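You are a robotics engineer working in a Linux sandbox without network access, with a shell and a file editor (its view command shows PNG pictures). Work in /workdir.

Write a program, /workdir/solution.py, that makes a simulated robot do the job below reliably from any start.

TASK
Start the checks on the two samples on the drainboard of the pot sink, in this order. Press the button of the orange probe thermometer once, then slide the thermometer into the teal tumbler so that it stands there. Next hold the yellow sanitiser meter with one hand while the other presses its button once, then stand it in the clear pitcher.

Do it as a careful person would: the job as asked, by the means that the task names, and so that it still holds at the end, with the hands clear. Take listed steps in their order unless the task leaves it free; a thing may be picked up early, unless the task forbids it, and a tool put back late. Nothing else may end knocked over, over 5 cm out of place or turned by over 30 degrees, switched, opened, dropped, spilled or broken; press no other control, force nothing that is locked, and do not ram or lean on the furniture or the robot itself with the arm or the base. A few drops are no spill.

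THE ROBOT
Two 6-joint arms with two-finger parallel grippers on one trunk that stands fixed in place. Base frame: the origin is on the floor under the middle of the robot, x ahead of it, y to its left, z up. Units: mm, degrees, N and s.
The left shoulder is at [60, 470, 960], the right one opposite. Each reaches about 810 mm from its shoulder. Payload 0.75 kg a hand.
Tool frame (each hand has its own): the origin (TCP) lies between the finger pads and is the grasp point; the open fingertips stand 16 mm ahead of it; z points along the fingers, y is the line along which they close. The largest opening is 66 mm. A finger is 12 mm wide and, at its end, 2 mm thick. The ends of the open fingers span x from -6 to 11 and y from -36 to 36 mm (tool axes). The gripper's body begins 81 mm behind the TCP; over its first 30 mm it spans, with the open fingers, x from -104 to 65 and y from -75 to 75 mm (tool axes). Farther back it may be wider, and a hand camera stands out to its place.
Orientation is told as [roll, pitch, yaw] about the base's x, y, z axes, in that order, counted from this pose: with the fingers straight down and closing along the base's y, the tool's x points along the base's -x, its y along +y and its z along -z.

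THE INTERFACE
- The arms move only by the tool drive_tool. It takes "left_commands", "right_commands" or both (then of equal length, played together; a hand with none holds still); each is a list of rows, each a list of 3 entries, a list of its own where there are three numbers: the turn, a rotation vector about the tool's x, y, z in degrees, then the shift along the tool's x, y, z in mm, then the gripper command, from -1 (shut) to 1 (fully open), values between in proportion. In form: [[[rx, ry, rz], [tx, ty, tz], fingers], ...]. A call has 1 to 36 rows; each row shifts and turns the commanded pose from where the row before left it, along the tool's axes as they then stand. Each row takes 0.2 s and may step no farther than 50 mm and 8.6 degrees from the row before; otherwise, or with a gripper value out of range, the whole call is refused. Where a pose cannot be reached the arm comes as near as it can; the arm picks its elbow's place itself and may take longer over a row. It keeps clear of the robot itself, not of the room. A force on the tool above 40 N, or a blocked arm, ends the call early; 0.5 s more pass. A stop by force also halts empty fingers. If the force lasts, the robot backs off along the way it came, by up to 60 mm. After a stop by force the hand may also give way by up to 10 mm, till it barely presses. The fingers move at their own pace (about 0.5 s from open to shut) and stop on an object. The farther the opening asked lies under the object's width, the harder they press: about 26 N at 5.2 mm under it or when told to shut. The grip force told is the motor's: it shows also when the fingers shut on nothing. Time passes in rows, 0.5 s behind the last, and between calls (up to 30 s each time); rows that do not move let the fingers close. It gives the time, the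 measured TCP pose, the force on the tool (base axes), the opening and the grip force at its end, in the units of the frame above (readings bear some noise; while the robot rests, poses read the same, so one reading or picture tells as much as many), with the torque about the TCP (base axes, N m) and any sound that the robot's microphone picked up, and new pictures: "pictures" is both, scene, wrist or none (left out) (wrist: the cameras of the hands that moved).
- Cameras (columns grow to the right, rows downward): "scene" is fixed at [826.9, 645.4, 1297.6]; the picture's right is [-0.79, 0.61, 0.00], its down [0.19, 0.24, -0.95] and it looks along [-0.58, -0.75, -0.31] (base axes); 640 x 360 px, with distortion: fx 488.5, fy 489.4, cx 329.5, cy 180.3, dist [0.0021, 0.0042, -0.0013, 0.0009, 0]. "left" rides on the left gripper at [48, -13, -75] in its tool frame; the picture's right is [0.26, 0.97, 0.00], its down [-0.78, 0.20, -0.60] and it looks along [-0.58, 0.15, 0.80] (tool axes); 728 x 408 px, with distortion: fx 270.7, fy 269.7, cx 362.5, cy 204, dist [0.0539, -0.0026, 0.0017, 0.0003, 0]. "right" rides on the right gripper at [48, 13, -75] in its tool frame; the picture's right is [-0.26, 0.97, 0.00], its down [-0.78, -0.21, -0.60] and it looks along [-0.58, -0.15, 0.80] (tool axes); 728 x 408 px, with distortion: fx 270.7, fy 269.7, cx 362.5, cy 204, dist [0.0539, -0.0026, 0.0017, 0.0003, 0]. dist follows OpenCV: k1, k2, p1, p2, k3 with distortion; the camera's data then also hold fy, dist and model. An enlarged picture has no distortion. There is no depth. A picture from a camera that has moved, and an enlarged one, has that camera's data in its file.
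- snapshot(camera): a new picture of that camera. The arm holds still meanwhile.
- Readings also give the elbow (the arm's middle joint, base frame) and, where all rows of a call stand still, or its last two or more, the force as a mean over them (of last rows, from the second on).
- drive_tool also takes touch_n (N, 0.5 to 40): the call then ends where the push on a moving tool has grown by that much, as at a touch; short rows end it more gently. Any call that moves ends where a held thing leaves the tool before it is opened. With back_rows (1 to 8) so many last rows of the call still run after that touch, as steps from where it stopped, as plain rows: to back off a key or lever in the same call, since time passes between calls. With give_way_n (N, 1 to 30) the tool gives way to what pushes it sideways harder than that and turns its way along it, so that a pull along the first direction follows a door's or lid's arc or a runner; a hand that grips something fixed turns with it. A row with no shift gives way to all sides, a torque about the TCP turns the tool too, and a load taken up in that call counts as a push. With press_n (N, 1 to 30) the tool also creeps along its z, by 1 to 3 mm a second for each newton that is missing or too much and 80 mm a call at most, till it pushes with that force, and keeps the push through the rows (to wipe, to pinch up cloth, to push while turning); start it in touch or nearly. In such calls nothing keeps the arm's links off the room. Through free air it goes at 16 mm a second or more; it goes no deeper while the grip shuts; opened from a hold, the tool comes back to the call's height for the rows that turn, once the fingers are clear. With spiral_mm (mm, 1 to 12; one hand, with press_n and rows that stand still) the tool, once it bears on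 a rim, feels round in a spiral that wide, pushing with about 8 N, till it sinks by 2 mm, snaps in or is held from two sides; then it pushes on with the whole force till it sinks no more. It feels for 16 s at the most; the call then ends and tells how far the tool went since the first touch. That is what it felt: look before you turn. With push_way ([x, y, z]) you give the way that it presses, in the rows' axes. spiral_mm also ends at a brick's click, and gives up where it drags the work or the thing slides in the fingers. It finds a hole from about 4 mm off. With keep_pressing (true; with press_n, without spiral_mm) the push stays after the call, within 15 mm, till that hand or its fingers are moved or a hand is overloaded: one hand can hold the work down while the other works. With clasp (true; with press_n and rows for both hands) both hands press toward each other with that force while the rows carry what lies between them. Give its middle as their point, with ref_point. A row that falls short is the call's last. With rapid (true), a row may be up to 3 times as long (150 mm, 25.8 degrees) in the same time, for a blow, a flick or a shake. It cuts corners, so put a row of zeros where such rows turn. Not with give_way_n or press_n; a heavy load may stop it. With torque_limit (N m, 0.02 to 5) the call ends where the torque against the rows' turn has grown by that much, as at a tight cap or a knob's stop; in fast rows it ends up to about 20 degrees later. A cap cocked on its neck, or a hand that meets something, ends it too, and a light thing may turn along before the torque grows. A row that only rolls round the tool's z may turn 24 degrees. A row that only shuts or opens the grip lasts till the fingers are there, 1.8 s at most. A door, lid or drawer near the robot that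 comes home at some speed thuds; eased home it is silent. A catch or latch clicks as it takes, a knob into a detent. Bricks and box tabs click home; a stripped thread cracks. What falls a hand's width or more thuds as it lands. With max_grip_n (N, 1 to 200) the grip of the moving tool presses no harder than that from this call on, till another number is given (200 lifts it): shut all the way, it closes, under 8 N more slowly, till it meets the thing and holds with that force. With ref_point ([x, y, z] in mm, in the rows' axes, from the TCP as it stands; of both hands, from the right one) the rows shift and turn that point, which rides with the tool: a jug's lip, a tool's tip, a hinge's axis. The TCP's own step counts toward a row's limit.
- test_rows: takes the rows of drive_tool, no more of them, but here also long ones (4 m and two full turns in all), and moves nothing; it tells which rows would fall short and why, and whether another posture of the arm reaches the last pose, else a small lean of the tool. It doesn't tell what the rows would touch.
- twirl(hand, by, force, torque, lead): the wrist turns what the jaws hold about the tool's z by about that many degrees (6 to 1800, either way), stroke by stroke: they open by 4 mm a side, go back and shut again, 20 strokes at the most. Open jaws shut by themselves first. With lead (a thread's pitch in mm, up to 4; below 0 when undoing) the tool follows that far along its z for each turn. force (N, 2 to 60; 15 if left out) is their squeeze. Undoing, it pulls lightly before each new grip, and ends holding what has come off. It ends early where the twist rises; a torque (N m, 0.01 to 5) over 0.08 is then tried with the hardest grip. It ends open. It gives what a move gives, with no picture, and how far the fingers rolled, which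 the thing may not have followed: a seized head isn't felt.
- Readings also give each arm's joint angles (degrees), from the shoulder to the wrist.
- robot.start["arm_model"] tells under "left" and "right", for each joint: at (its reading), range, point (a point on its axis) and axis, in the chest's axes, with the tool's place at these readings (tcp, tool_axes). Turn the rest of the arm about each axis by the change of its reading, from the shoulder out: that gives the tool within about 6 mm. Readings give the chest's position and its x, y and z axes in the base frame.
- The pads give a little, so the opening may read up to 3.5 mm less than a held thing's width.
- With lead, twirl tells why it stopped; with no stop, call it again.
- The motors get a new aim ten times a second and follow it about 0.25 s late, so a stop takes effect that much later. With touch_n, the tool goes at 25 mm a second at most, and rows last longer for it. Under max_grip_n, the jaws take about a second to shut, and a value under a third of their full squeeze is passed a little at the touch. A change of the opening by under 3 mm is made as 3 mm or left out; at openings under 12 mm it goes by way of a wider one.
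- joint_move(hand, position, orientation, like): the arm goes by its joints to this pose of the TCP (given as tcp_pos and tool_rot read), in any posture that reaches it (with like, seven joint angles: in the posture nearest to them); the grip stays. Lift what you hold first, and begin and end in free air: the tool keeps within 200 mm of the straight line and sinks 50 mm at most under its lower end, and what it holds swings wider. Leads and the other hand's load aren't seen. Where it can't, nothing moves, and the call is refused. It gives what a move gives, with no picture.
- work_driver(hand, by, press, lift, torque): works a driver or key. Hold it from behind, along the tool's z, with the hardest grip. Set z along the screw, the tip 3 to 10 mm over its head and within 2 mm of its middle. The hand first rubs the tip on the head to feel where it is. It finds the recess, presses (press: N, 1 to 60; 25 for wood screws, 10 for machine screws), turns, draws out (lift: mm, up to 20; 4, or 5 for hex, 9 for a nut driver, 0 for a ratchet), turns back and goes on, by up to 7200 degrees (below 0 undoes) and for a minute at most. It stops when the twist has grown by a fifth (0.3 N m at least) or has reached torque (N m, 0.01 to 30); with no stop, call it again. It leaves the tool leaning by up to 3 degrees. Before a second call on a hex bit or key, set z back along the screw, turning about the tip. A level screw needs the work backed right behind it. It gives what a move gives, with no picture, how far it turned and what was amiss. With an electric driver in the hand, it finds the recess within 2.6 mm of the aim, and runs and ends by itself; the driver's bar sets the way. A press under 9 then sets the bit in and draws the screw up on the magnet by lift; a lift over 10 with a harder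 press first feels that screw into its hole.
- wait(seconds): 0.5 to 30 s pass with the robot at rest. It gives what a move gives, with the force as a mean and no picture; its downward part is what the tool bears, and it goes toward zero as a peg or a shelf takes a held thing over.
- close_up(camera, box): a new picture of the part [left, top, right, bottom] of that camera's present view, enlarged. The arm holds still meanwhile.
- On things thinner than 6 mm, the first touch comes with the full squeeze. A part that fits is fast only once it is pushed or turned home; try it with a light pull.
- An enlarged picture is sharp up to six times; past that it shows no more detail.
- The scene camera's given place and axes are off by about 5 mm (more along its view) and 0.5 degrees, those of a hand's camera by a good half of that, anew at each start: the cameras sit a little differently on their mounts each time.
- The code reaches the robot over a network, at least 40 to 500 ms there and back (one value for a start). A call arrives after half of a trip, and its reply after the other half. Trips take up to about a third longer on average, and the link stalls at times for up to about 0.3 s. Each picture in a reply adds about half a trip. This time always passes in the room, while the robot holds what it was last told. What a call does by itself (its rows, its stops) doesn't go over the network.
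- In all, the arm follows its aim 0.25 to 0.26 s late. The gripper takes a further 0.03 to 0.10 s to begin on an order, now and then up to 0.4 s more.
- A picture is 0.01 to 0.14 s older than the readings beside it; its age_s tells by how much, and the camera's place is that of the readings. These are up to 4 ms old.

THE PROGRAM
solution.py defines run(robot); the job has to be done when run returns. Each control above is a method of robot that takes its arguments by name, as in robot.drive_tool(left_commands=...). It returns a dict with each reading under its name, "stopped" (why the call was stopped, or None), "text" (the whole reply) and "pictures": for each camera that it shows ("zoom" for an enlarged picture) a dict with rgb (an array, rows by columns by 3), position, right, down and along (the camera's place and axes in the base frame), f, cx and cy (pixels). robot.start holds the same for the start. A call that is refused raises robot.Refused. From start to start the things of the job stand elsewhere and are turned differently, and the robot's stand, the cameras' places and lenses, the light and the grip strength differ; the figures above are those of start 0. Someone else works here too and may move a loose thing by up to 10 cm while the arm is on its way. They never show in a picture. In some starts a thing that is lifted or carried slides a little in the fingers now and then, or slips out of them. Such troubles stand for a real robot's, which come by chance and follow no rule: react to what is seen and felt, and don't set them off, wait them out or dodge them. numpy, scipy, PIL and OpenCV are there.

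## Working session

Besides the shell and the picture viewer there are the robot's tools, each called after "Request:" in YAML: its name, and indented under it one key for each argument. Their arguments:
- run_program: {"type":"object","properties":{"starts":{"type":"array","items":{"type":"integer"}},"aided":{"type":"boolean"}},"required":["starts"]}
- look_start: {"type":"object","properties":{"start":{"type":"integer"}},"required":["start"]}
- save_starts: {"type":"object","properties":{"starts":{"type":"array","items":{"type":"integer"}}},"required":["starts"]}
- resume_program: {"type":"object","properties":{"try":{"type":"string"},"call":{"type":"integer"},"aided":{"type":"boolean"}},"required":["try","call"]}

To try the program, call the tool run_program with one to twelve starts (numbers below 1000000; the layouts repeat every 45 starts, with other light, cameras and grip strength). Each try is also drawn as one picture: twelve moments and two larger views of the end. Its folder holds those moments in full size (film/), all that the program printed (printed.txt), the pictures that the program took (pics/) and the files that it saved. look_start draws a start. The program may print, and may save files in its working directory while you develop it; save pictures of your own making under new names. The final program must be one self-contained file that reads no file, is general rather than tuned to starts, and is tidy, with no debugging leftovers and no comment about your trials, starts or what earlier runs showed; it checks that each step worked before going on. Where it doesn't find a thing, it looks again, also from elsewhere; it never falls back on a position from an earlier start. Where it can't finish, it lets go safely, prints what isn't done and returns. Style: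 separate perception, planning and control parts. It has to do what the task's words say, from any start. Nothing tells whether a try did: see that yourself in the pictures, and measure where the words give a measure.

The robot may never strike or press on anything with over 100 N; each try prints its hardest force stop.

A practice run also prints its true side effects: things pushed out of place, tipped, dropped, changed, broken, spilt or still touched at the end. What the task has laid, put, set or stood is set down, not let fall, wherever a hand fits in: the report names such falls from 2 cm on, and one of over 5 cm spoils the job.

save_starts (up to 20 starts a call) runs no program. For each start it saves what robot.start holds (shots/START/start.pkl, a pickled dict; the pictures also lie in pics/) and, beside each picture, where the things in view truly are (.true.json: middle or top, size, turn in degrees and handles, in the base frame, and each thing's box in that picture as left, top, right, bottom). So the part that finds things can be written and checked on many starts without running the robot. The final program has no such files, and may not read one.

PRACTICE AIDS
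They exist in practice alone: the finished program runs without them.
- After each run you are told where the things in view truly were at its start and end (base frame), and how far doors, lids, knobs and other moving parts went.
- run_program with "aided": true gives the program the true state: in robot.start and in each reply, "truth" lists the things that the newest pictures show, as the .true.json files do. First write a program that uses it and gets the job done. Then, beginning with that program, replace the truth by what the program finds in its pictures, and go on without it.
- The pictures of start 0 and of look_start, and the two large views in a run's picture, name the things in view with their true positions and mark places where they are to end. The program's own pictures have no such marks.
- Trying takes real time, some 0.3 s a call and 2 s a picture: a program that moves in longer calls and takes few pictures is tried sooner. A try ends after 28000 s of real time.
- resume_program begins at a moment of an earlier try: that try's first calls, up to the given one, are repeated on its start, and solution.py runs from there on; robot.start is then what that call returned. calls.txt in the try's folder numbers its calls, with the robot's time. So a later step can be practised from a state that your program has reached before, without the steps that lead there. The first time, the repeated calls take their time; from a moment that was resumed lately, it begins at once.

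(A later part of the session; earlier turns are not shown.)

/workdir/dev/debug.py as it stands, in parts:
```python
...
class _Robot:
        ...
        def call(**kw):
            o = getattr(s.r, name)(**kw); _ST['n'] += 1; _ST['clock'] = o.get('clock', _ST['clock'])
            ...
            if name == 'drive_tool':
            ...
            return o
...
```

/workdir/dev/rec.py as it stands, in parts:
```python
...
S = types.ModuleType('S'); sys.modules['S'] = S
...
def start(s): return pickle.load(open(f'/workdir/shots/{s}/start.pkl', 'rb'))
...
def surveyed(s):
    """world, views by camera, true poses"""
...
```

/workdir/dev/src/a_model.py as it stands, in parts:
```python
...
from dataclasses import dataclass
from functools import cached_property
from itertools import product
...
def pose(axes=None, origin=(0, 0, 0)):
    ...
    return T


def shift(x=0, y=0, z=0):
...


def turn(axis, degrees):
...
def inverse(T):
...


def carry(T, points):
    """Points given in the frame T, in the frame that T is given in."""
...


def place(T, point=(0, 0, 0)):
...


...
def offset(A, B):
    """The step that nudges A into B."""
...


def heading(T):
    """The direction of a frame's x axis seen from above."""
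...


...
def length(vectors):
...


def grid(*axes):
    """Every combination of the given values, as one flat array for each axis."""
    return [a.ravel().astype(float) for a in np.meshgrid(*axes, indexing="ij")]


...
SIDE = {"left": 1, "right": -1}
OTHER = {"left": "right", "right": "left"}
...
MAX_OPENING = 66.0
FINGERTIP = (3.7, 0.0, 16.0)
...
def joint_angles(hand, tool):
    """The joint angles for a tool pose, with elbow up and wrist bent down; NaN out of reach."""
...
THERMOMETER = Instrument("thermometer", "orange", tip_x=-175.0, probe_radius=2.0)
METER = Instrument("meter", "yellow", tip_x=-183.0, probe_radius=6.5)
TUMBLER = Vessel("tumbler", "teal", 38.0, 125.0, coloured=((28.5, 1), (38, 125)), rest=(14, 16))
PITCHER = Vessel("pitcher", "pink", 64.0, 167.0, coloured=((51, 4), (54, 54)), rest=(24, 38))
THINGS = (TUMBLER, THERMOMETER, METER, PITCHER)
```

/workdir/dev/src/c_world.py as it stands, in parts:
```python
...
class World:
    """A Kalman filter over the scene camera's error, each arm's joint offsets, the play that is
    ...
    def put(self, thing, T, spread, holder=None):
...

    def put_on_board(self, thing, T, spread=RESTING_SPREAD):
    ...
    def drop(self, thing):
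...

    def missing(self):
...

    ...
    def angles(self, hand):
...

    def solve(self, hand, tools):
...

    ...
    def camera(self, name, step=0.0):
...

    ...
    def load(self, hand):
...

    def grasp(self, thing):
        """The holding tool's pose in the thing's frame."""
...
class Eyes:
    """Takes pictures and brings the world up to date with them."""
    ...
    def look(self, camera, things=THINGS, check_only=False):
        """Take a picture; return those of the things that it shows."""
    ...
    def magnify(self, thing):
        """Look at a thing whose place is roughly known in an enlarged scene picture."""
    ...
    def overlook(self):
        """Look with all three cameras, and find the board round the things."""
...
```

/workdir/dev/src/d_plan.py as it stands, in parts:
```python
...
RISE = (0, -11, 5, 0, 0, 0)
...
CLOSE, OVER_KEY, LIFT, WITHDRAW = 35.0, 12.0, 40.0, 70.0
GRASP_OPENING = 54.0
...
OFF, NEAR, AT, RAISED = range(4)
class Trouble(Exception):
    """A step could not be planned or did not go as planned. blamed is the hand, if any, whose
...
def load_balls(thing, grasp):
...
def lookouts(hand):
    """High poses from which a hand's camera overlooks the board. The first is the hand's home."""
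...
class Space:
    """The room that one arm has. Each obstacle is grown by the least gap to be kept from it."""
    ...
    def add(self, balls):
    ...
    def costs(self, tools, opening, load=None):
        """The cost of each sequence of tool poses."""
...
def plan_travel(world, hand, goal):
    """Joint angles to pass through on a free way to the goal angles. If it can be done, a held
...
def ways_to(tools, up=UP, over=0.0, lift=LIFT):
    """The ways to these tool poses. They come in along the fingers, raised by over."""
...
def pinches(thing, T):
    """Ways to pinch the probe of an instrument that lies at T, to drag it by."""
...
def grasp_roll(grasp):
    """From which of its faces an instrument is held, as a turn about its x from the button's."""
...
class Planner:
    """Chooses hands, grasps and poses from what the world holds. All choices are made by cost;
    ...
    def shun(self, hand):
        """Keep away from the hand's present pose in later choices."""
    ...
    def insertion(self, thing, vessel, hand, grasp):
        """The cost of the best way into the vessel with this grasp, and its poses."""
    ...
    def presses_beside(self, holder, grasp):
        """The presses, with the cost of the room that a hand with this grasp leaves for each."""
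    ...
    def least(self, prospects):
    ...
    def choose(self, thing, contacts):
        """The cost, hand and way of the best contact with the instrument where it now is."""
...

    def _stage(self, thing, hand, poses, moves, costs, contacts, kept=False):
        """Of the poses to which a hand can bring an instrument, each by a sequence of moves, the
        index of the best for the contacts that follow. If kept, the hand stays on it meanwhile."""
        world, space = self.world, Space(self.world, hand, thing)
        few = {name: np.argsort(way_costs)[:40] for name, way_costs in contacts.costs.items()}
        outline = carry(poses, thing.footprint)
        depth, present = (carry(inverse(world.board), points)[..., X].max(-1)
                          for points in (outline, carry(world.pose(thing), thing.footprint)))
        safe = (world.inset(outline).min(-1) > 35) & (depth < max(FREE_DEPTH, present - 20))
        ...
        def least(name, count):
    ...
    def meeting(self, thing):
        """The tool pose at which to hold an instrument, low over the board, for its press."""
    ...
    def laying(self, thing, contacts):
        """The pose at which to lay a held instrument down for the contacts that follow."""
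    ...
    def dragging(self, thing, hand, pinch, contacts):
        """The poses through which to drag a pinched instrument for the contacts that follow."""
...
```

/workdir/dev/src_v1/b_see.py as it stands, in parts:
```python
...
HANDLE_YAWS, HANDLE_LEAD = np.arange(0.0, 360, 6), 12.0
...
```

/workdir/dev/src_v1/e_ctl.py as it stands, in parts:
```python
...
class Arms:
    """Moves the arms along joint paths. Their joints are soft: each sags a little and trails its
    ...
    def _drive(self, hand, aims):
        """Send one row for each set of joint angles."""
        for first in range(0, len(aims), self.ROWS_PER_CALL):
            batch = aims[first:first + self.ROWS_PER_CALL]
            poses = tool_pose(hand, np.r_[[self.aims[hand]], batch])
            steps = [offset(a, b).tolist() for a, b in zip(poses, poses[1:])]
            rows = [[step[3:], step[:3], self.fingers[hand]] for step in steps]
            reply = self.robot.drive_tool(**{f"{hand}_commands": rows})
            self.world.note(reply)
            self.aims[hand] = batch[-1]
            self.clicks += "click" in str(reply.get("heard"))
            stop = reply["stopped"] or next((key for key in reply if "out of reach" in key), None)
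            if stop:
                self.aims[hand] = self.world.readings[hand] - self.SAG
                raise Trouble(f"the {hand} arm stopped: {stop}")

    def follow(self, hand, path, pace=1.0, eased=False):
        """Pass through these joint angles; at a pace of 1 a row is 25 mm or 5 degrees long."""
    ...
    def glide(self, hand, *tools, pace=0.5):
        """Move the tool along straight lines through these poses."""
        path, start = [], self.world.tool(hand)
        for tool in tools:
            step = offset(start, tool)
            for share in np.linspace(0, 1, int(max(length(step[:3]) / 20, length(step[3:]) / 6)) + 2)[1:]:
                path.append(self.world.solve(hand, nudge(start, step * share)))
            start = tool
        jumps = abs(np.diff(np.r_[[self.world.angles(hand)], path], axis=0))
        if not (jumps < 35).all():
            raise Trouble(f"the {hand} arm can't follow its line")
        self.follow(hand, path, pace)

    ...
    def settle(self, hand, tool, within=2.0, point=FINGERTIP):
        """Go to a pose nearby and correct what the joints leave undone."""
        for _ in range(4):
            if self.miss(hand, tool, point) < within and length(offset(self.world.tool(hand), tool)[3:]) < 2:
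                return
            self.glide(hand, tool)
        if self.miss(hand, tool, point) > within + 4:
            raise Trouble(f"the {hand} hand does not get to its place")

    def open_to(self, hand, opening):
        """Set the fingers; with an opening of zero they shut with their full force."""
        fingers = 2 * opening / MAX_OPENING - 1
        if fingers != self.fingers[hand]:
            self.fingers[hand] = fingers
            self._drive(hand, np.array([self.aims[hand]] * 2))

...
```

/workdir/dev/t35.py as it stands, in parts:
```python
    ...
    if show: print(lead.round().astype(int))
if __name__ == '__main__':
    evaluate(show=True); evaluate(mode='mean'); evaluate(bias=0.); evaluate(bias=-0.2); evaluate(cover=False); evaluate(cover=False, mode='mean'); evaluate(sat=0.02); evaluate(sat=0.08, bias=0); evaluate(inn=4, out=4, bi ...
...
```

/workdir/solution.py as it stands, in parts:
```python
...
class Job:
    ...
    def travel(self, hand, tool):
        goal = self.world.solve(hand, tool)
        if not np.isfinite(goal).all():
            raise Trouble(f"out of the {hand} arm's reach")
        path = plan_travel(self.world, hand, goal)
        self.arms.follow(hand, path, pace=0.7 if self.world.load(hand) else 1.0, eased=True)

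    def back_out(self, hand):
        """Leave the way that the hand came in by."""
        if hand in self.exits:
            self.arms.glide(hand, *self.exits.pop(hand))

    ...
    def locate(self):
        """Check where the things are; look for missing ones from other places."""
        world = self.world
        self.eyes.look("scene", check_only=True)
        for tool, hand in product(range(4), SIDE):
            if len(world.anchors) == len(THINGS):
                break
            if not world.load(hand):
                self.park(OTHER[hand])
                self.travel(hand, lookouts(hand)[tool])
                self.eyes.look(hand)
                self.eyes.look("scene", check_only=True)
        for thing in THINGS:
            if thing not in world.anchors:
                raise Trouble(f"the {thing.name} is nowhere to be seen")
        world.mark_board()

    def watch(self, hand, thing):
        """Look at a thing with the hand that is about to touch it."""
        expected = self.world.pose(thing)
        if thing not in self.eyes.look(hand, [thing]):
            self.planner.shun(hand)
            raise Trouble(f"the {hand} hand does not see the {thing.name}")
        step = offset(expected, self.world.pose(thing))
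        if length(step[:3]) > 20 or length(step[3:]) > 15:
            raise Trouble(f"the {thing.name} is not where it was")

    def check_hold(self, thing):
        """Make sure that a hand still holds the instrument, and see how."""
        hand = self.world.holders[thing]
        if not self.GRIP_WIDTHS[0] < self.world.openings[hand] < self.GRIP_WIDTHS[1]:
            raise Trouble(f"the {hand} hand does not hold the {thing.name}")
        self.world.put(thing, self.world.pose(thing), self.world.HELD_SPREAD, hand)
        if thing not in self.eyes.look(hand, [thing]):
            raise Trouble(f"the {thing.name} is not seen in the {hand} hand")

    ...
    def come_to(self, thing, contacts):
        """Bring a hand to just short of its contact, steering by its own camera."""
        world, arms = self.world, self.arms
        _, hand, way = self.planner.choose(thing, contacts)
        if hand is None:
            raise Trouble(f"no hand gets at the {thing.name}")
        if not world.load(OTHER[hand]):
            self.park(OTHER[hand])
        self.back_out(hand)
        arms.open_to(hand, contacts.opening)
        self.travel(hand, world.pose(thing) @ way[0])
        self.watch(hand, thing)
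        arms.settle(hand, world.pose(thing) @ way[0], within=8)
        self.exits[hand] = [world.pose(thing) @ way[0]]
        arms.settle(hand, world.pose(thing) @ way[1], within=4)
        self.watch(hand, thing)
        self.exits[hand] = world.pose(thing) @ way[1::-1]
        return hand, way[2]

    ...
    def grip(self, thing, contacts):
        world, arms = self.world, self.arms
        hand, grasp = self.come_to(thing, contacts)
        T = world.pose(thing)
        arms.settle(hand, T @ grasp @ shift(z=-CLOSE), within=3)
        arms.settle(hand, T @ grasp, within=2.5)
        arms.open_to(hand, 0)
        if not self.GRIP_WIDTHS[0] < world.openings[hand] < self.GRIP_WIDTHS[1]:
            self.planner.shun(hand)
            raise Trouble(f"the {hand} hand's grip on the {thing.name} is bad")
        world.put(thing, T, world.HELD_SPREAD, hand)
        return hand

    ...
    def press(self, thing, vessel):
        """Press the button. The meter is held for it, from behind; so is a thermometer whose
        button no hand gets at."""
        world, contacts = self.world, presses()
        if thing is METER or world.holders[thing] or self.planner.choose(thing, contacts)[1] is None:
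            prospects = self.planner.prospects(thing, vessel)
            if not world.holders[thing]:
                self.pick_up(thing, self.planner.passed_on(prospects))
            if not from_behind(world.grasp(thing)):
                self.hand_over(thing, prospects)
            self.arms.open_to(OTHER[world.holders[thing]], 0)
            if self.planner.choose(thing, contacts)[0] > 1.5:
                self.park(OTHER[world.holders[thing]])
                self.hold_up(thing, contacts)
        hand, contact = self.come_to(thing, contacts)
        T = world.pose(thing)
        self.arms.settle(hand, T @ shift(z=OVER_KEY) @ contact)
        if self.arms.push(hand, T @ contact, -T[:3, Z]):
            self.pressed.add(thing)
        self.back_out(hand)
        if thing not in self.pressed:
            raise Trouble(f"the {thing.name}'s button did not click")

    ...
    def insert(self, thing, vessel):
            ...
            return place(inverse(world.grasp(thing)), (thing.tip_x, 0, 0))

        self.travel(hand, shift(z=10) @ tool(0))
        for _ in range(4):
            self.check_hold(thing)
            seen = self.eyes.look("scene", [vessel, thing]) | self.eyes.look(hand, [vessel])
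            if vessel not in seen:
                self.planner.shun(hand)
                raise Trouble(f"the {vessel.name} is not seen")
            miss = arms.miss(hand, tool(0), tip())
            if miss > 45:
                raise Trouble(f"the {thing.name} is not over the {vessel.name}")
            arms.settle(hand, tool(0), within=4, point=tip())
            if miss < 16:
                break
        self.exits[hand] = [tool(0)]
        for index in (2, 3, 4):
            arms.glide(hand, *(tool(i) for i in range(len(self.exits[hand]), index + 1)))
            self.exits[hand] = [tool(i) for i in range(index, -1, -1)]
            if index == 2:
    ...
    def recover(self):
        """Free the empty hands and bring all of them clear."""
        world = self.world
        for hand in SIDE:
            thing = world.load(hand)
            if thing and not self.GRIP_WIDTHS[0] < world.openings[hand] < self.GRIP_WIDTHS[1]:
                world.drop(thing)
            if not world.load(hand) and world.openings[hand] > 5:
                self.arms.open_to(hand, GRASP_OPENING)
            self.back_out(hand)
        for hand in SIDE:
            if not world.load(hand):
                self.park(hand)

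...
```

```bash
cd /workdir; grep -h -A6 "drive.*held thing left" runs/01[02]_*/dev.txt | grep "drive" | sed 's/stopped in row/R/; s/; the commanded.*//; s/q \[[^]]*\]//' | cut -c1-130 | head -24
cat > dev/src/f_job.py <<'E'
# ======================================================================================
# The job
# ======================================================================================

class Job:
    """Works through the steps. After each of them, and after any trouble, it looks again and
    plans from what it finds."""

    ROUNDS = 30
    BODY_WIDTHS, PROBE_WIDTHS = (18.0, 45.0), (1.5, 16.0)
    DETOUR_COSTS = (2.5, 4.0, 6.0, 9.0)

    def __init__(self, robot):
        self.world = World(robot.start)
        self.eyes, self.arms = Eyes(robot, self.world), Arms(robot, self.world)
        self.planner = Planner(self.world)
        self.surveyed, self.pressed, self.exits = False, set(), {}

    # --- Moving about ---

    def travel(self, hand, tool):
        goal = self.world.solve(hand, tool)
        if not np.isfinite(goal).all():
            raise Trouble(f"out of the {hand} arm's reach")
        path = plan_travel(self.world, hand, goal)
        self.arms.follow(hand, path, pace=0.7 if self.world.load(hand) else 1.0, eased=True)

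    def back_out(self, hand):
        """Leave the way that the hand came in by."""
        if hand in self.exits:
            self.arms.glide(hand, *self.exits.pop(hand))

    def park(self, hand):
        self.back_out(hand)
        home = lookouts(hand)[0]
        if self.arms.miss(hand, home) > 60:
            self.travel(hand, home)
        self.arms.open_to(hand, MAX_OPENING)

    def clear_hands(self):
        """Take every hand off what it touches, and the empty ones out of the way."""
        world, arms = self.world, self.arms
        for hand in SIDE:
            thing = world.load(hand)
            if thing:
                arms.pause(hand)
            if thing and not within(world.openings[hand], self.BODY_WIDTHS):
                world.drop(thing)
                self.exits[hand] = self.planner.withdrawal(hand)
            if not world.load(hand) and arms.squeezes(hand):
                arms.open_to(hand, world.openings[hand] + 16)
        for hand in sorted(SIDE, key=lambda name: bool(world.load(name))):
            (self.back_out if world.load(hand) else self.park)(hand)

    # --- Looking ---

    def survey(self):
        """Find the things and the board, and with them the errors of both arms."""
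        world = self.world
        for hand in SIDE:
            if world.tool(hand)[Z, 3] < 1140:
                self.arms.follow(hand, [world.angles(hand) + RISE])
        self.eyes.look("scene")
        self.clear_hands()
        self.locate()
        for thing in THINGS:
            self.eyes.magnify(thing)
        self.eyes.overlook()
        self.surveyed = True

    def locate(self):
        """Check where the things are; look for missing ones from other places."""
        world = self.world
        self.eyes.look("scene", check_only=True)
        for index, hand in product(range(len(lookouts("left"))), SIDE):
            if world.missing() and not world.load(hand):
                self.travel(hand, lookouts(hand)[index])
                self.eyes.look(hand)
                self.eyes.look("scene", world.missing())
                self.park(hand)
        if world.missing():
            raise Trouble(f"the {world.missing()[0].name} is nowhere to be seen")

    def watch(self, hand, thing):
        """Look at a thing with the hand that is about to touch it."""
        expected = self.world.pose(thing)
        if thing not in self.eyes.look(hand, [thing]):
            self.world.doubted.add(thing)
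            raise Trouble(f"the {hand} hand does not see the {thing.name}", hand)
        step = offset(expected, self.world.pose(thing))
        if length(step[:3]) > 20 or length(step[3:]) > 15:
            raise Trouble(f"the {thing.name} is not where it was")

    def check_hold(self, thing):
        """Make sure that a hand still holds the instrument, and see how."""
        hand = self.world.holders[thing]
        if not within(self.world.openings[hand], self.BODY_WIDTHS):
            raise Trouble(f"the {hand} hand does not hold the {thing.name}")
        self.world.put(thing, self.world.pose(thing), self.world.HELD_SPREAD, hand)
        if thing not in self.eyes.look(hand, [thing]):
            raise Trouble(f"the {thing.name} is not seen in the {hand} hand")

    def stands_in(self, thing, vessel):
        world = self.world
        if thing not in world.standing or {thing, vessel} & set(world.missing()):
            return False
        T = inverse(world.pose(vessel)) @ world.pose(thing)
        tip = place(T, (thing.tip_x, 0, 0))
        return T[Z, X] > 0.75 and length(tip[:2]) < vessel.radius + 10 and tip[Z] < 30

    # --- Handling ---

    def come_to(self, thing, contacts):
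        """Bring a hand to just short of its contact, steering by its own camera."""
        world, arms = self.world, self.arms
        _, hand, way = self.planner.choose(thing, contacts)
        if hand is None:
            raise Trouble(f"no hand gets at the {thing.name}")
        if not world.load(OTHER[hand]):
            self.park(OTHER[hand])
        arms.open_to(hand, contacts.opening)
        self.travel(hand, world.pose(thing) @ way[OFF])
        self.watch(hand, thing)
        arms.settle(hand, world.pose(thing) @ way[OFF], within=8)
        self.exits[hand] = [world.pose(thing) @ way[OFF]]
        arms.settle(hand, world.pose(thing) @ way[NEAR], within=4)
        self.watch(hand, thing)
        self.exits[hand] = world.pose(thing) @ way[[NEAR, OFF]]
        return hand, way

    def grip(self, thing, contacts, widths):
        world, arms = self.world, self.arms
        hand, way = self.come_to(thing, contacts)
        arms.settle(hand, world.pose(thing) @ way[NEAR], within=3)
        arms.settle(hand, world.pose(thing) @ way[AT], within=2.5)
        arms.open_to(hand, 0)
        if not within(world.openings[hand], widths):
            raise Trouble(f"the {hand} hand's grip on the {thing.name} is bad", hand)
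        return hand, way

    def pick_up(self, thing, picks):
        world = self.world
        hand, way = self.grip(thing, picks, self.BODY_WIDTHS)
        self.exits[hand] = [world.pose(thing) @ way[RAISED]]
        world.put(thing, world.pose(thing), world.HELD_SPREAD, hand)
        self.back_out(hand)
        self.check_hold(thing)

    def release(self, hand, thing, T, opening):
        """Let go of an instrument that rests on the board at T, and see where it lies."""
        self.exits[hand] = ways_to(self.world.tool(hand))[[NEAR, OFF]]
        self.arms.open_to(hand, opening)
        self.world.put_on_board(thing, T, self.world.LAID_SPREAD)
        self.back_out(hand)
        self.eyes.look(hand, [thing])

    def drag(self, thing, pinches, picks):
        """Draw an instrument by its probe to where it is easier to pick up."""
        hand, way = self.grip(thing, pinches, self.PROBE_WIDTHS)
        path = self.planner.dragging(thing, hand, way[AT], picks)
        self.exits[hand] = []
        self.arms.glide(hand, *(path @ way[AT]))
        self.release(hand, thing, path[-1], pinches.opening)

    def lay_down(self, thing, picks):
        """Lay a held instrument down where it is easy to pick up."""
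        world, hand = self.world, self.world.holders[thing]
        self.check_hold(thing)
        T = self.planner.laying(thing, picks)
        self.travel(hand, shift(z=LIFT) @ T @ world.grasp(thing))
        self.check_hold(thing)
        self.eyes.look("scene", check_only=True)
        tool = shift(z=1.5) @ T @ world.grasp(thing)
        if not np.isfinite(Space(world, hand).costs(tool[None, None], GRASP_OPENING, load_balls(thing, world.grasp(thing)))):
            raise Trouble(f"the place for the {thing.name} is no longer free")
        self.exits[hand] = [shift(z=LIFT) @ tool]
        self.arms.settle(hand, shift(z=8) @ tool, within=5)
        self.arms.settle(hand, tool, within=5)
        self.release(hand, thing, T, GRASP_OPENING)

    def take(self, thing, outlook):
        """Get an instrument into a hand so that the next step, whose cost outlook tells, is easy.
        It may go by other places on the board, but each such detour counts for more."""
        world, planner = self.world, self.planner
        prospects = planner.prospects(thing, outlook)
        for detour in self.DETOUR_COSTS:
            other_way = detour + planner.least(prospects)
            if not world.holders[thing]:
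                picks, by_probe = planner.picks(thing, prospects, other_way), pinches(thing, world.pose(thing))
                if planner.choose(thing, by_probe)[0] + other_way + 1 < planner.choose(thing, picks)[0]:
                    self.drag(thing, by_probe, picks)
                    continue
                self.pick_up(thing, picks)
            if outlook(world.holders[thing], world.grasp(thing)) <= other_way + 0.5:
                return
            self.lay_down(thing, planner.picks(thing, prospects))
        raise Trouble(f"no grasp on the {thing.name} suits")

    # --- The steps ---

    def press(self, thing):
        """Press the button. The meter is held for it, and so is a thermometer whose button no
        hand gets at."""
        world, planner, arms = self.world, self.planner, self.arms
        contacts = planner.PRESSES
        if thing is METER or world.holders[thing] or planner.choose(thing, contacts)[1] is None:
            self.take(thing, planner.holding_cost)
            holder = world.holders[thing]
            self.park(OTHER[holder])
            self.travel(holder, planner.meeting(thing))
            self.check_hold(thing)
            contacts = planner.presses_beside(holder, world.grasp(thing))
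        hand, way = self.come_to(thing, contacts)
        T, clicks = world.pose(thing), arms.clicks
        try:
            arms.settle(hand, T @ way[RAISED])
            arms.push(hand, T @ way[AT], -T[:3, Z])
            self.back_out(hand)
        finally:
            if arms.clicks > clicks:
                self.pressed.add(thing)
        if thing not in self.pressed:
            raise Trouble(f"the {thing.name}'s button did not click")

    def stand(self, thing, vessel):
        """Stand an instrument in its vessel."""
        world, arms = self.world, self.arms
        self.take(thing, lambda hand, grasp: self.planner.insertion(thing, vessel, hand, grasp)[0])
        hand = world.holders[thing]
        self.park(OTHER[hand])
        poses = self.planner.insertion(thing, vessel, hand, world.grasp(thing))[1]

        def tool(index):
            return world.pose(vessel) @ poses[index] @ world.grasp(thing)

        def tip():
            return place(inverse(world.grasp(thing)), (thing.tip_x, 0, 0))

        def aim_miss(index):
            """Look at the instrument and the vessel; how far is the tip from its place?"""
            self.check_hold(thing)
            seen = self.eyes.look("scene", [vessel, thing]) | self.eyes.look(hand, [vessel])
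            if vessel not in seen and index == 0:
                world.doubted.add(vessel)
                raise Trouble(f"the {vessel.name} is not seen", hand)
            return arms.miss(hand, tool(index), tip())

        self.travel(hand, shift(z=10) @ tool(0))
        for _ in range(4):
            miss = aim_miss(0)
            if miss > 45:
                raise Trouble(f"the {thing.name} is not over the {vessel.name}")
            arms.settle(hand, tool(0), within=4, point=tip())
            if miss < 16:
                break
        self.exits[hand] = [tool(0)]
        arms.glide(hand, tool(1), tool(2))
        self.exits[hand] = [tool(1), tool(0)]
        if aim_miss(2) > vessel.radius:
            raise Trouble(f"the {thing.name} is not in the {vessel.name}")
        self.exits[hand] = [tool(2), tool(1), tool(0)]
        arms.glide(hand, tool(3), tool(4))
        arms.settle(hand, tool(4), within=4, point=tip())
        self.exits[hand] = [world.tool(hand) @ shift(z=-WITHDRAW)]
        arms.open_to(hand, GRASP_OPENING)
        world.put(thing, world.pose(thing), world.STANDING_SPREAD)
        world.standing.add(thing)
        world.doubted.add(thing)
        self.back_out(hand)
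        self.eyes.look(hand, [thing])

    def steps_left(self):
        """What is still to do, in its order: in words, with the instrument, and as a call."""
        steps = []
        for thing, vessel in ((THERMOMETER, TUMBLER), (METER, PITCHER)):
            if thing not in self.pressed:
                steps.append((f"press the {thing.name}'s button", thing, partial(self.press, thing)))
            if not self.stands_in(thing, vessel):
                steps.append((f"stand the {thing.name} in the {vessel.name}", thing, partial(self.stand, thing, vessel)))
        return steps

    def let_go(self, but=None):
        """Lay down whatever the hands hold."""
        for thing in {self.world.load(hand) for hand in SIDE} - {None, but}:
            self.lay_down(thing, self.planner.picks(thing, self.planner.prospects(thing, lambda hand, grasp: 0.0)))
            self.clear_hands()

    def attempt(self, action):
        """Say whether an action gets through without trouble, and learn from it if not."""
        try:
            action()
        except Trouble as trouble:
            print(f"Trouble: {trouble}")
            if trouble.blamed:
                self.planner.shun(trouble.blamed)
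            return False
        return True

    def next_step(self):
        if not self.surveyed:
            self.survey()
        self.clear_hands()
        self.locate()
        self.finished = not self.steps_left()
        for _, thing, step in self.steps_left()[:1]:
            self.let_go(but=thing)
            step()

    def work(self):
        self.finished = False
        for _ in range(self.ROUNDS):
            self.attempt(self.next_step)
            if self.finished:
                return
        for action in (self.clear_hands, self.let_go) * 3:
            self.attempt(action)
        print("Not done:", "; ".join(words for words, _, _ in self.steps_left()))


def run(robot):
    Job(robot).work()
E
python3 - <<'E'
p='/workdir/dev/src/e_ctl.py'; s=open(p).read()
s=s.replace('''            reply = self.robot.drive_tool(**{f"{hand}_commands": rows})
''','''            try:
                reply = self.robot.drive_tool(**{f"{hand}_commands": rows})
            except self.robot.Refused as refusal:
                raise Trouble(f"the {hand} arm refused a move: {refusal}", hand) from refusal
''')
s=s.replace('''raise Trouble(f"the {hand} arm stopped: {stop}")''','''raise Trouble(f"the {hand} arm stopped: {stop}", None if "left the tool" in stop else hand)''')
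s=s.replace('''arm can't follow its line")''','''arm can't follow its line", hand)''').replace('''does not get to its place")''','''does not get to its place", hand)''')
s=s.replace('''        jumps = abs''','''        jumps = abs''')
a=s.index("    def open_to")
s=s[:a]+'''    def pause(self, hand):
        self._drive(hand, np.array([self.aims[hand]] * 2))

    def open_to(self, hand, opening):
        """Set the fingers; with an opening of zero they shut with their full force."""
        fingers = 2 * min(opening / MAX_OPENING, 1) - 1
        if fingers != self.fingers[hand]:
            self.fingers[hand] = fingers
            self.pause(hand)

    def squeezes(self, hand):
        return self.fingers[hand] == -1 and self.world.openings[hand] > 1.5

    def push(self, hand, contact, direction):
        """Push a button in small steps until it clicks, and come off it."""
        clicks = self.clicks
        for depth in np.arange(-5, 10, 2.0):
            self.glide(hand, pose(origin=depth * direction) @ contact)
            if self.clicks > clicks:
                break
        self.glide(hand, pose(origin=-(OVER_KEY + 5) * direction) @ contact)


'''
open(p,'w').write(s)
p='/workdir/dev/src/a_model.py'; s=open(p).read()
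s=s.replace("import cached_property","import cached_property, partial")
s=s.replace('''def grid(*axes):''','''def between(value, limits):
    return limits[0] < value < limits[1]


def grid(*axes):''')
open(p,'w').write(s)
p='/workdir/dev/src/f_job.py'; s=open(p).read()
s=s.replace("not within(","not between(").replace('''        if hand in self.exits:
            self.arms.glide(hand, *self.exits.pop(hand))''','''        way_out = self.exits.pop(hand, [])
        if len(way_out):
            self.arms.glide(hand, *way_out)''').replace("        self.exits[hand] = []\n        self.arms.glide(hand, *(path @ way[AT]))","        self.exits[hand] = way_out\n        self.arms.glide(hand, *(path @ way[AT]))").replace("        self.exits[hand] = way_out\n","        del self.exits[hand]\n")
s=s.replace('''                world.drop(thing)
                self.exits[hand] = self.planner.withdrawal(hand)
            if not world.load(hand) and arms.squeezes(hand):
                arms.open_to(hand, world.openings[hand] + 16)
''','''                world.drop(thing)
                self.exits[hand] = self.planner.withdrawal(hand)
            if not world.load(hand) and arms.squeezes(hand):
                arms.open_to(hand, world.openings[hand] + 16)
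                self.exits.setdefault(hand, self.planner.withdrawal(hand))
''')
open(p,'w').write(s)
p='/workdir/dev/src/d_plan.py'; s=open(p).read()
s=s.replace('''    def _stage(self''','''    def withdrawal(self, hand):
        """Tool poses that take the fingers back off a thing, as far as the way is free."""
        tools = self.world.tool(hand) @ shift(z=-np.arange(15, 61, 15))
        free = np.isfinite(Space(self.world, hand).costs(tools[:, None], self.world.openings[hand]))
        return tools[np.logical_and.accumulate(free)]

    def _stage(self''')
open(p,'w').write(s)
E
cat > dev/t40.py <<'E'
"""offline dry run of the whole plan on true layouts"""
from rec import *
import time
g = S.__dict__; globals().update({k: v for k, v in g.items() if not k.startswith('__') and k not in ('start',)})
BO = pickle.load(open('/workdir/dev/boards.pkl', 'rb'))
def true_world(s):
    w0, vs, TR = surveyed(s); w = World(start(s)); bias = np.mean([place(w0.pose(t)) - place(TR[t]) for t in TR], 0)
    for th in THINGS: w.put_on_board(th, TR[th])
    w.handle_scores = -1. * (abs((HANDLE_YAWS - heading(TR[PITCHER]) + 180) % 360 - 180) > 7)
    w.board = shift(-bias[0], -bias[1]) @ BO[s]; f = np.concatenate([carry(w.pose(t), t.footprint) for t in THINGS]); w.free_depth = max(360, carry(inverse(w.board), f)[:, 0].max() + 60)
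    for h in SIDE: w.readings[h] = joint_angles(h, lookouts(h)[0])
    return w
def desc(G):
    r = grasp_roll(G); G = turn(X, -r) @ G; z = G[:3, 2]; tip = place(G, FINGERTIP)
    return f"{tip[0]:.0f}/{np.degrees(np.arctan2(-z[0], -z[2])):.0f}/{np.degrees(np.arcsin(G[2, 1])):.0f}{'A' if G[0, 0] > 0 else 'B'}{int(r) or ''}"
def where(T): return f"({T[0,3]:.0f},{T[1,3]:.0f},{heading(T):.0f})"
class Dry(Job):
    def __init__(s, w): s.world, s.planner, s.out, s.exits = w, Planner(w), [], {}
    def go(s, h, T):
        q = s.world.solve(h, T); p = plan_travel(s.world, h, q); s.out.append(f'~{len(p)}' if len(p) > 1 else ''); s.world.readings[h] = q
    def park(s, h): s.go(h, lookouts(h)[0]) if abs(s.world.readings[h] - joint_angles(h, lookouts(h)[0])).max() > 1 else 0
    def come(s, th, C, tag):
        c, h, way = s.planner.choose(th, C); w = s.world
        if h is None: raise Trouble('no way ' + tag)
        if not w.load(OTHER[h]): s.park(OTHER[h])
        w.openings[h] = C.opening; s.go(h, w.pose(th) @ way[OFF]); q = w.solve(h, w.pose(th) @ way); w.readings[h] = q[AT]
        s.out.append(f"{tag} {h[0]}{c:.1f} " + (desc(way[AT]) if tag != 'P' else f"t{np.degrees(np.arccos(-way[AT][2, 2])):.0f}") + (f" j{q[:, 2].min():.0f}" if q[:, 2].min() < 52 else '')); return h, way
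    def pick_up(s, th, C):
        h, way = s.come(th, C, 'G'); w = s.world; T = w.pose(th); w.openings[h] = 38; w.put(th, T, w.HELD_SPREAD, h); w.readings[h] = w.solve(h, T @ way[RAISED])
    def drag(s, th, C, picks):
        h, way = s.come(th, C, 'DRAG'); w = s.world; p = s.planner.dragging(th, h, way[AT], picks); w.put_on_board(th, p[-1]); w.readings[h] = w.solve(h, p[-1] @ way[OFF]); s.out.append(f'>{where(p[-1])}{s.planner.last_cost:.1f}')
    def lay_down(s, th, picks):
        w = s.world; h = w.holders[th]; T = s.planner.laying(th, picks); G = w.grasp(th); s.go(h, shift(z=LIFT) @ T @ G); w.put_on_board(th, T); w.readings[h] = w.solve(h, ways_to(T @ G)[OFF]); w.openings[h] = 54; s.out.append(f'LAY{where(T)}{s.planner.last_cost:.1f}')
    def all(s):
        w, P = s.world, s.planner
        for th, v in ((THERMOMETER, TUMBLER), (METER, PITCHER)):
            C = P.PRESSES
            if th is METER or P.choose(th, C)[1] is None:
                s.take(th, P.holding_cost); h = w.holders[th]; s.park(OTHER[h]); s.go(h, P.meeting(th)); C = P.presses_beside(h, w.grasp(th)); s.out.append(f'M{where(w.pose(th))}z{w.pose(th)[2,3]-893:.0f}')
            h, way = s.come(th, C, 'P'); w.readings[h] = w.solve(h, w.pose(th) @ way[OFF]); s.park(h)
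            s.take(th, lambda h, G: P.insertion(th, v, h, G)[0]); h = w.holders[th]; s.park(OTHER[h]); c, ps = P.insertion(th, v, h, w.grasp(th)); G = w.grasp(th)
            s.go(h, shift(z=10) @ w.pose(v) @ ps[0] @ G); s.out.append(f'I{c:.1f} |'); w.put(th, w.pose(v) @ ps[-1], w.STANDING_SPREAD); w.standing.add(th)
            w.readings[h] = w.solve(h, w.pose(v) @ ps[-1] @ G @ shift(z=-WITHDRAW)); w.openings[h] = 54; s.park(h)
if __name__ == '__main__':
    for s in map(int, sys.argv[1:]):
        d = Dry(true_world(s)); t0 = time.time()
        try: d.all()
        except Trouble as e: d.out.append('FAIL ' + str(e))
        print(s, *filter(None, d.out), f'{time.time() - t0:.0f}s', flush=True)
E
cd dev; export OMP_NUM_THREADS=1 OPENBLAS_NUM_THREADS=1; python3 t40.py 0 18
```

```text
[49 75]   drive r 10 [ 595.5 -208.3  948.9]  F 4 w 0.0  R 7 (right hand): the held thing left the tool
[50 76]   drive l 2 [ 283.   356.1 1214.8]  F 3 w 54.1   
[51 77]   drive l 2 [ 282.8  355.8 1214.6]  F 3 w 66.0   
[68 111]   drive r 10 [ 581.9 -198.7  985.4]  F 8 w 0.0  R 9 (right hand): the held thing left the tool
[69 112]   drive l 2 [ 282.8  355.3 1214. ]  F 3 w 54.1   
[70 113]   drive l 2 [ 282.7  355.2 1214. ]  F 3 w 66.0   
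[86 144]   drive l 10 [636.  237.7 987.2]  F 23 w 0.0  R 9 (left hand): the held thing left the tool
[87 145]   drive r 2 [ 286.  -355.1 1214.2]  F 3 w 54.1   
[88 151]   drive l 27 [ 285.5  352.1 1215.7]  F 14 w 0.0   
[102 174]   drive l 10 [630.3 249.8 953. ]  F 16 w 0.0  R 5 (left hand): the held thing left the tool
[103 175]   drive r 2 [ 285.8 -355.  1214.5]  F 3 w 54.1   
[104 182]   drive l 29 [ 286.4  349.4 1214.6]  F 11 w 0.0   
[150 263]   drive l 36 [ 314.9  -48.2 1102.7]  F 3 w 0.0 thud, thud R 28 (left hand): the held thing left the tool
[151 265]   drive r 2 [ 285.7 -354.9 1214.7]  F 2 w 54.1   
[152 270]   drive l 25 [ 289.4  353.8 1214.3]  F 14 w 0.0   
[41 57]   drive l 10 [503.2 192.9 983.3]  F 4 w 0.0  R 9 (left hand): the held thing left the tool
[42 58]   drive r 2 [ 285.7 -355.6 1219.8]  F 4 w 54.0   
[43 63]   drive l 23 [ 290.   353.3 1210.4]  F 12 w 0.0   
[40 57]   drive l 10 [523.3  94.2 975.7]  F 2 w 0.0  R 9 (left hand): the held thing left the tool
[41 58]   drive r 2 [ 286.1 -353.9 1212.8]  F 11 w 54.0   
[42 64]   drive l 27 [ 281.1  352.3 1209.9]  F 13 w 0.0   
[50 69]   drive l 2 [666.2 218.2 926.4]  F 7 w 0.0  R 2 (left hand): the held thing left the tool
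[51 72]   drive l 10 [638.8 218.7 989.8]  F 10 w 0.0   
[52 73]   drive r 2 [ 286.  -353.7 1213.7]  F 1 w 53.9   
0 P r1.7 t43 j52 G r5.4 -25/20/0A j43 ~3 LAY(360,-107,150)5.7 ~2 G l2.3 -8/30/-8A j45 I0.4 | G r2.5 10/-30/0A M(361,13,120)z55 ~2 P l1.3 t43 ~2 LAY(360,-17,134)3.4 G r2.1 10/10/8A j49 ~2 I0.9 | 9s
18 P l1.3 t43 DRAG l1.2 -110/-0/27A >(540,288,106)1.1 G l0.1 -8/10/0A ~2 I0.3 | ~2 ~2 G l5.3 10/-10/-8A M(405,159,161)z55 ~2 P r5.4 t55 j48 ~2 ~2 LAY(492,341,121)2.9 G l1.8 10/10/0A ~2 I1.2 | ~2 9s
```

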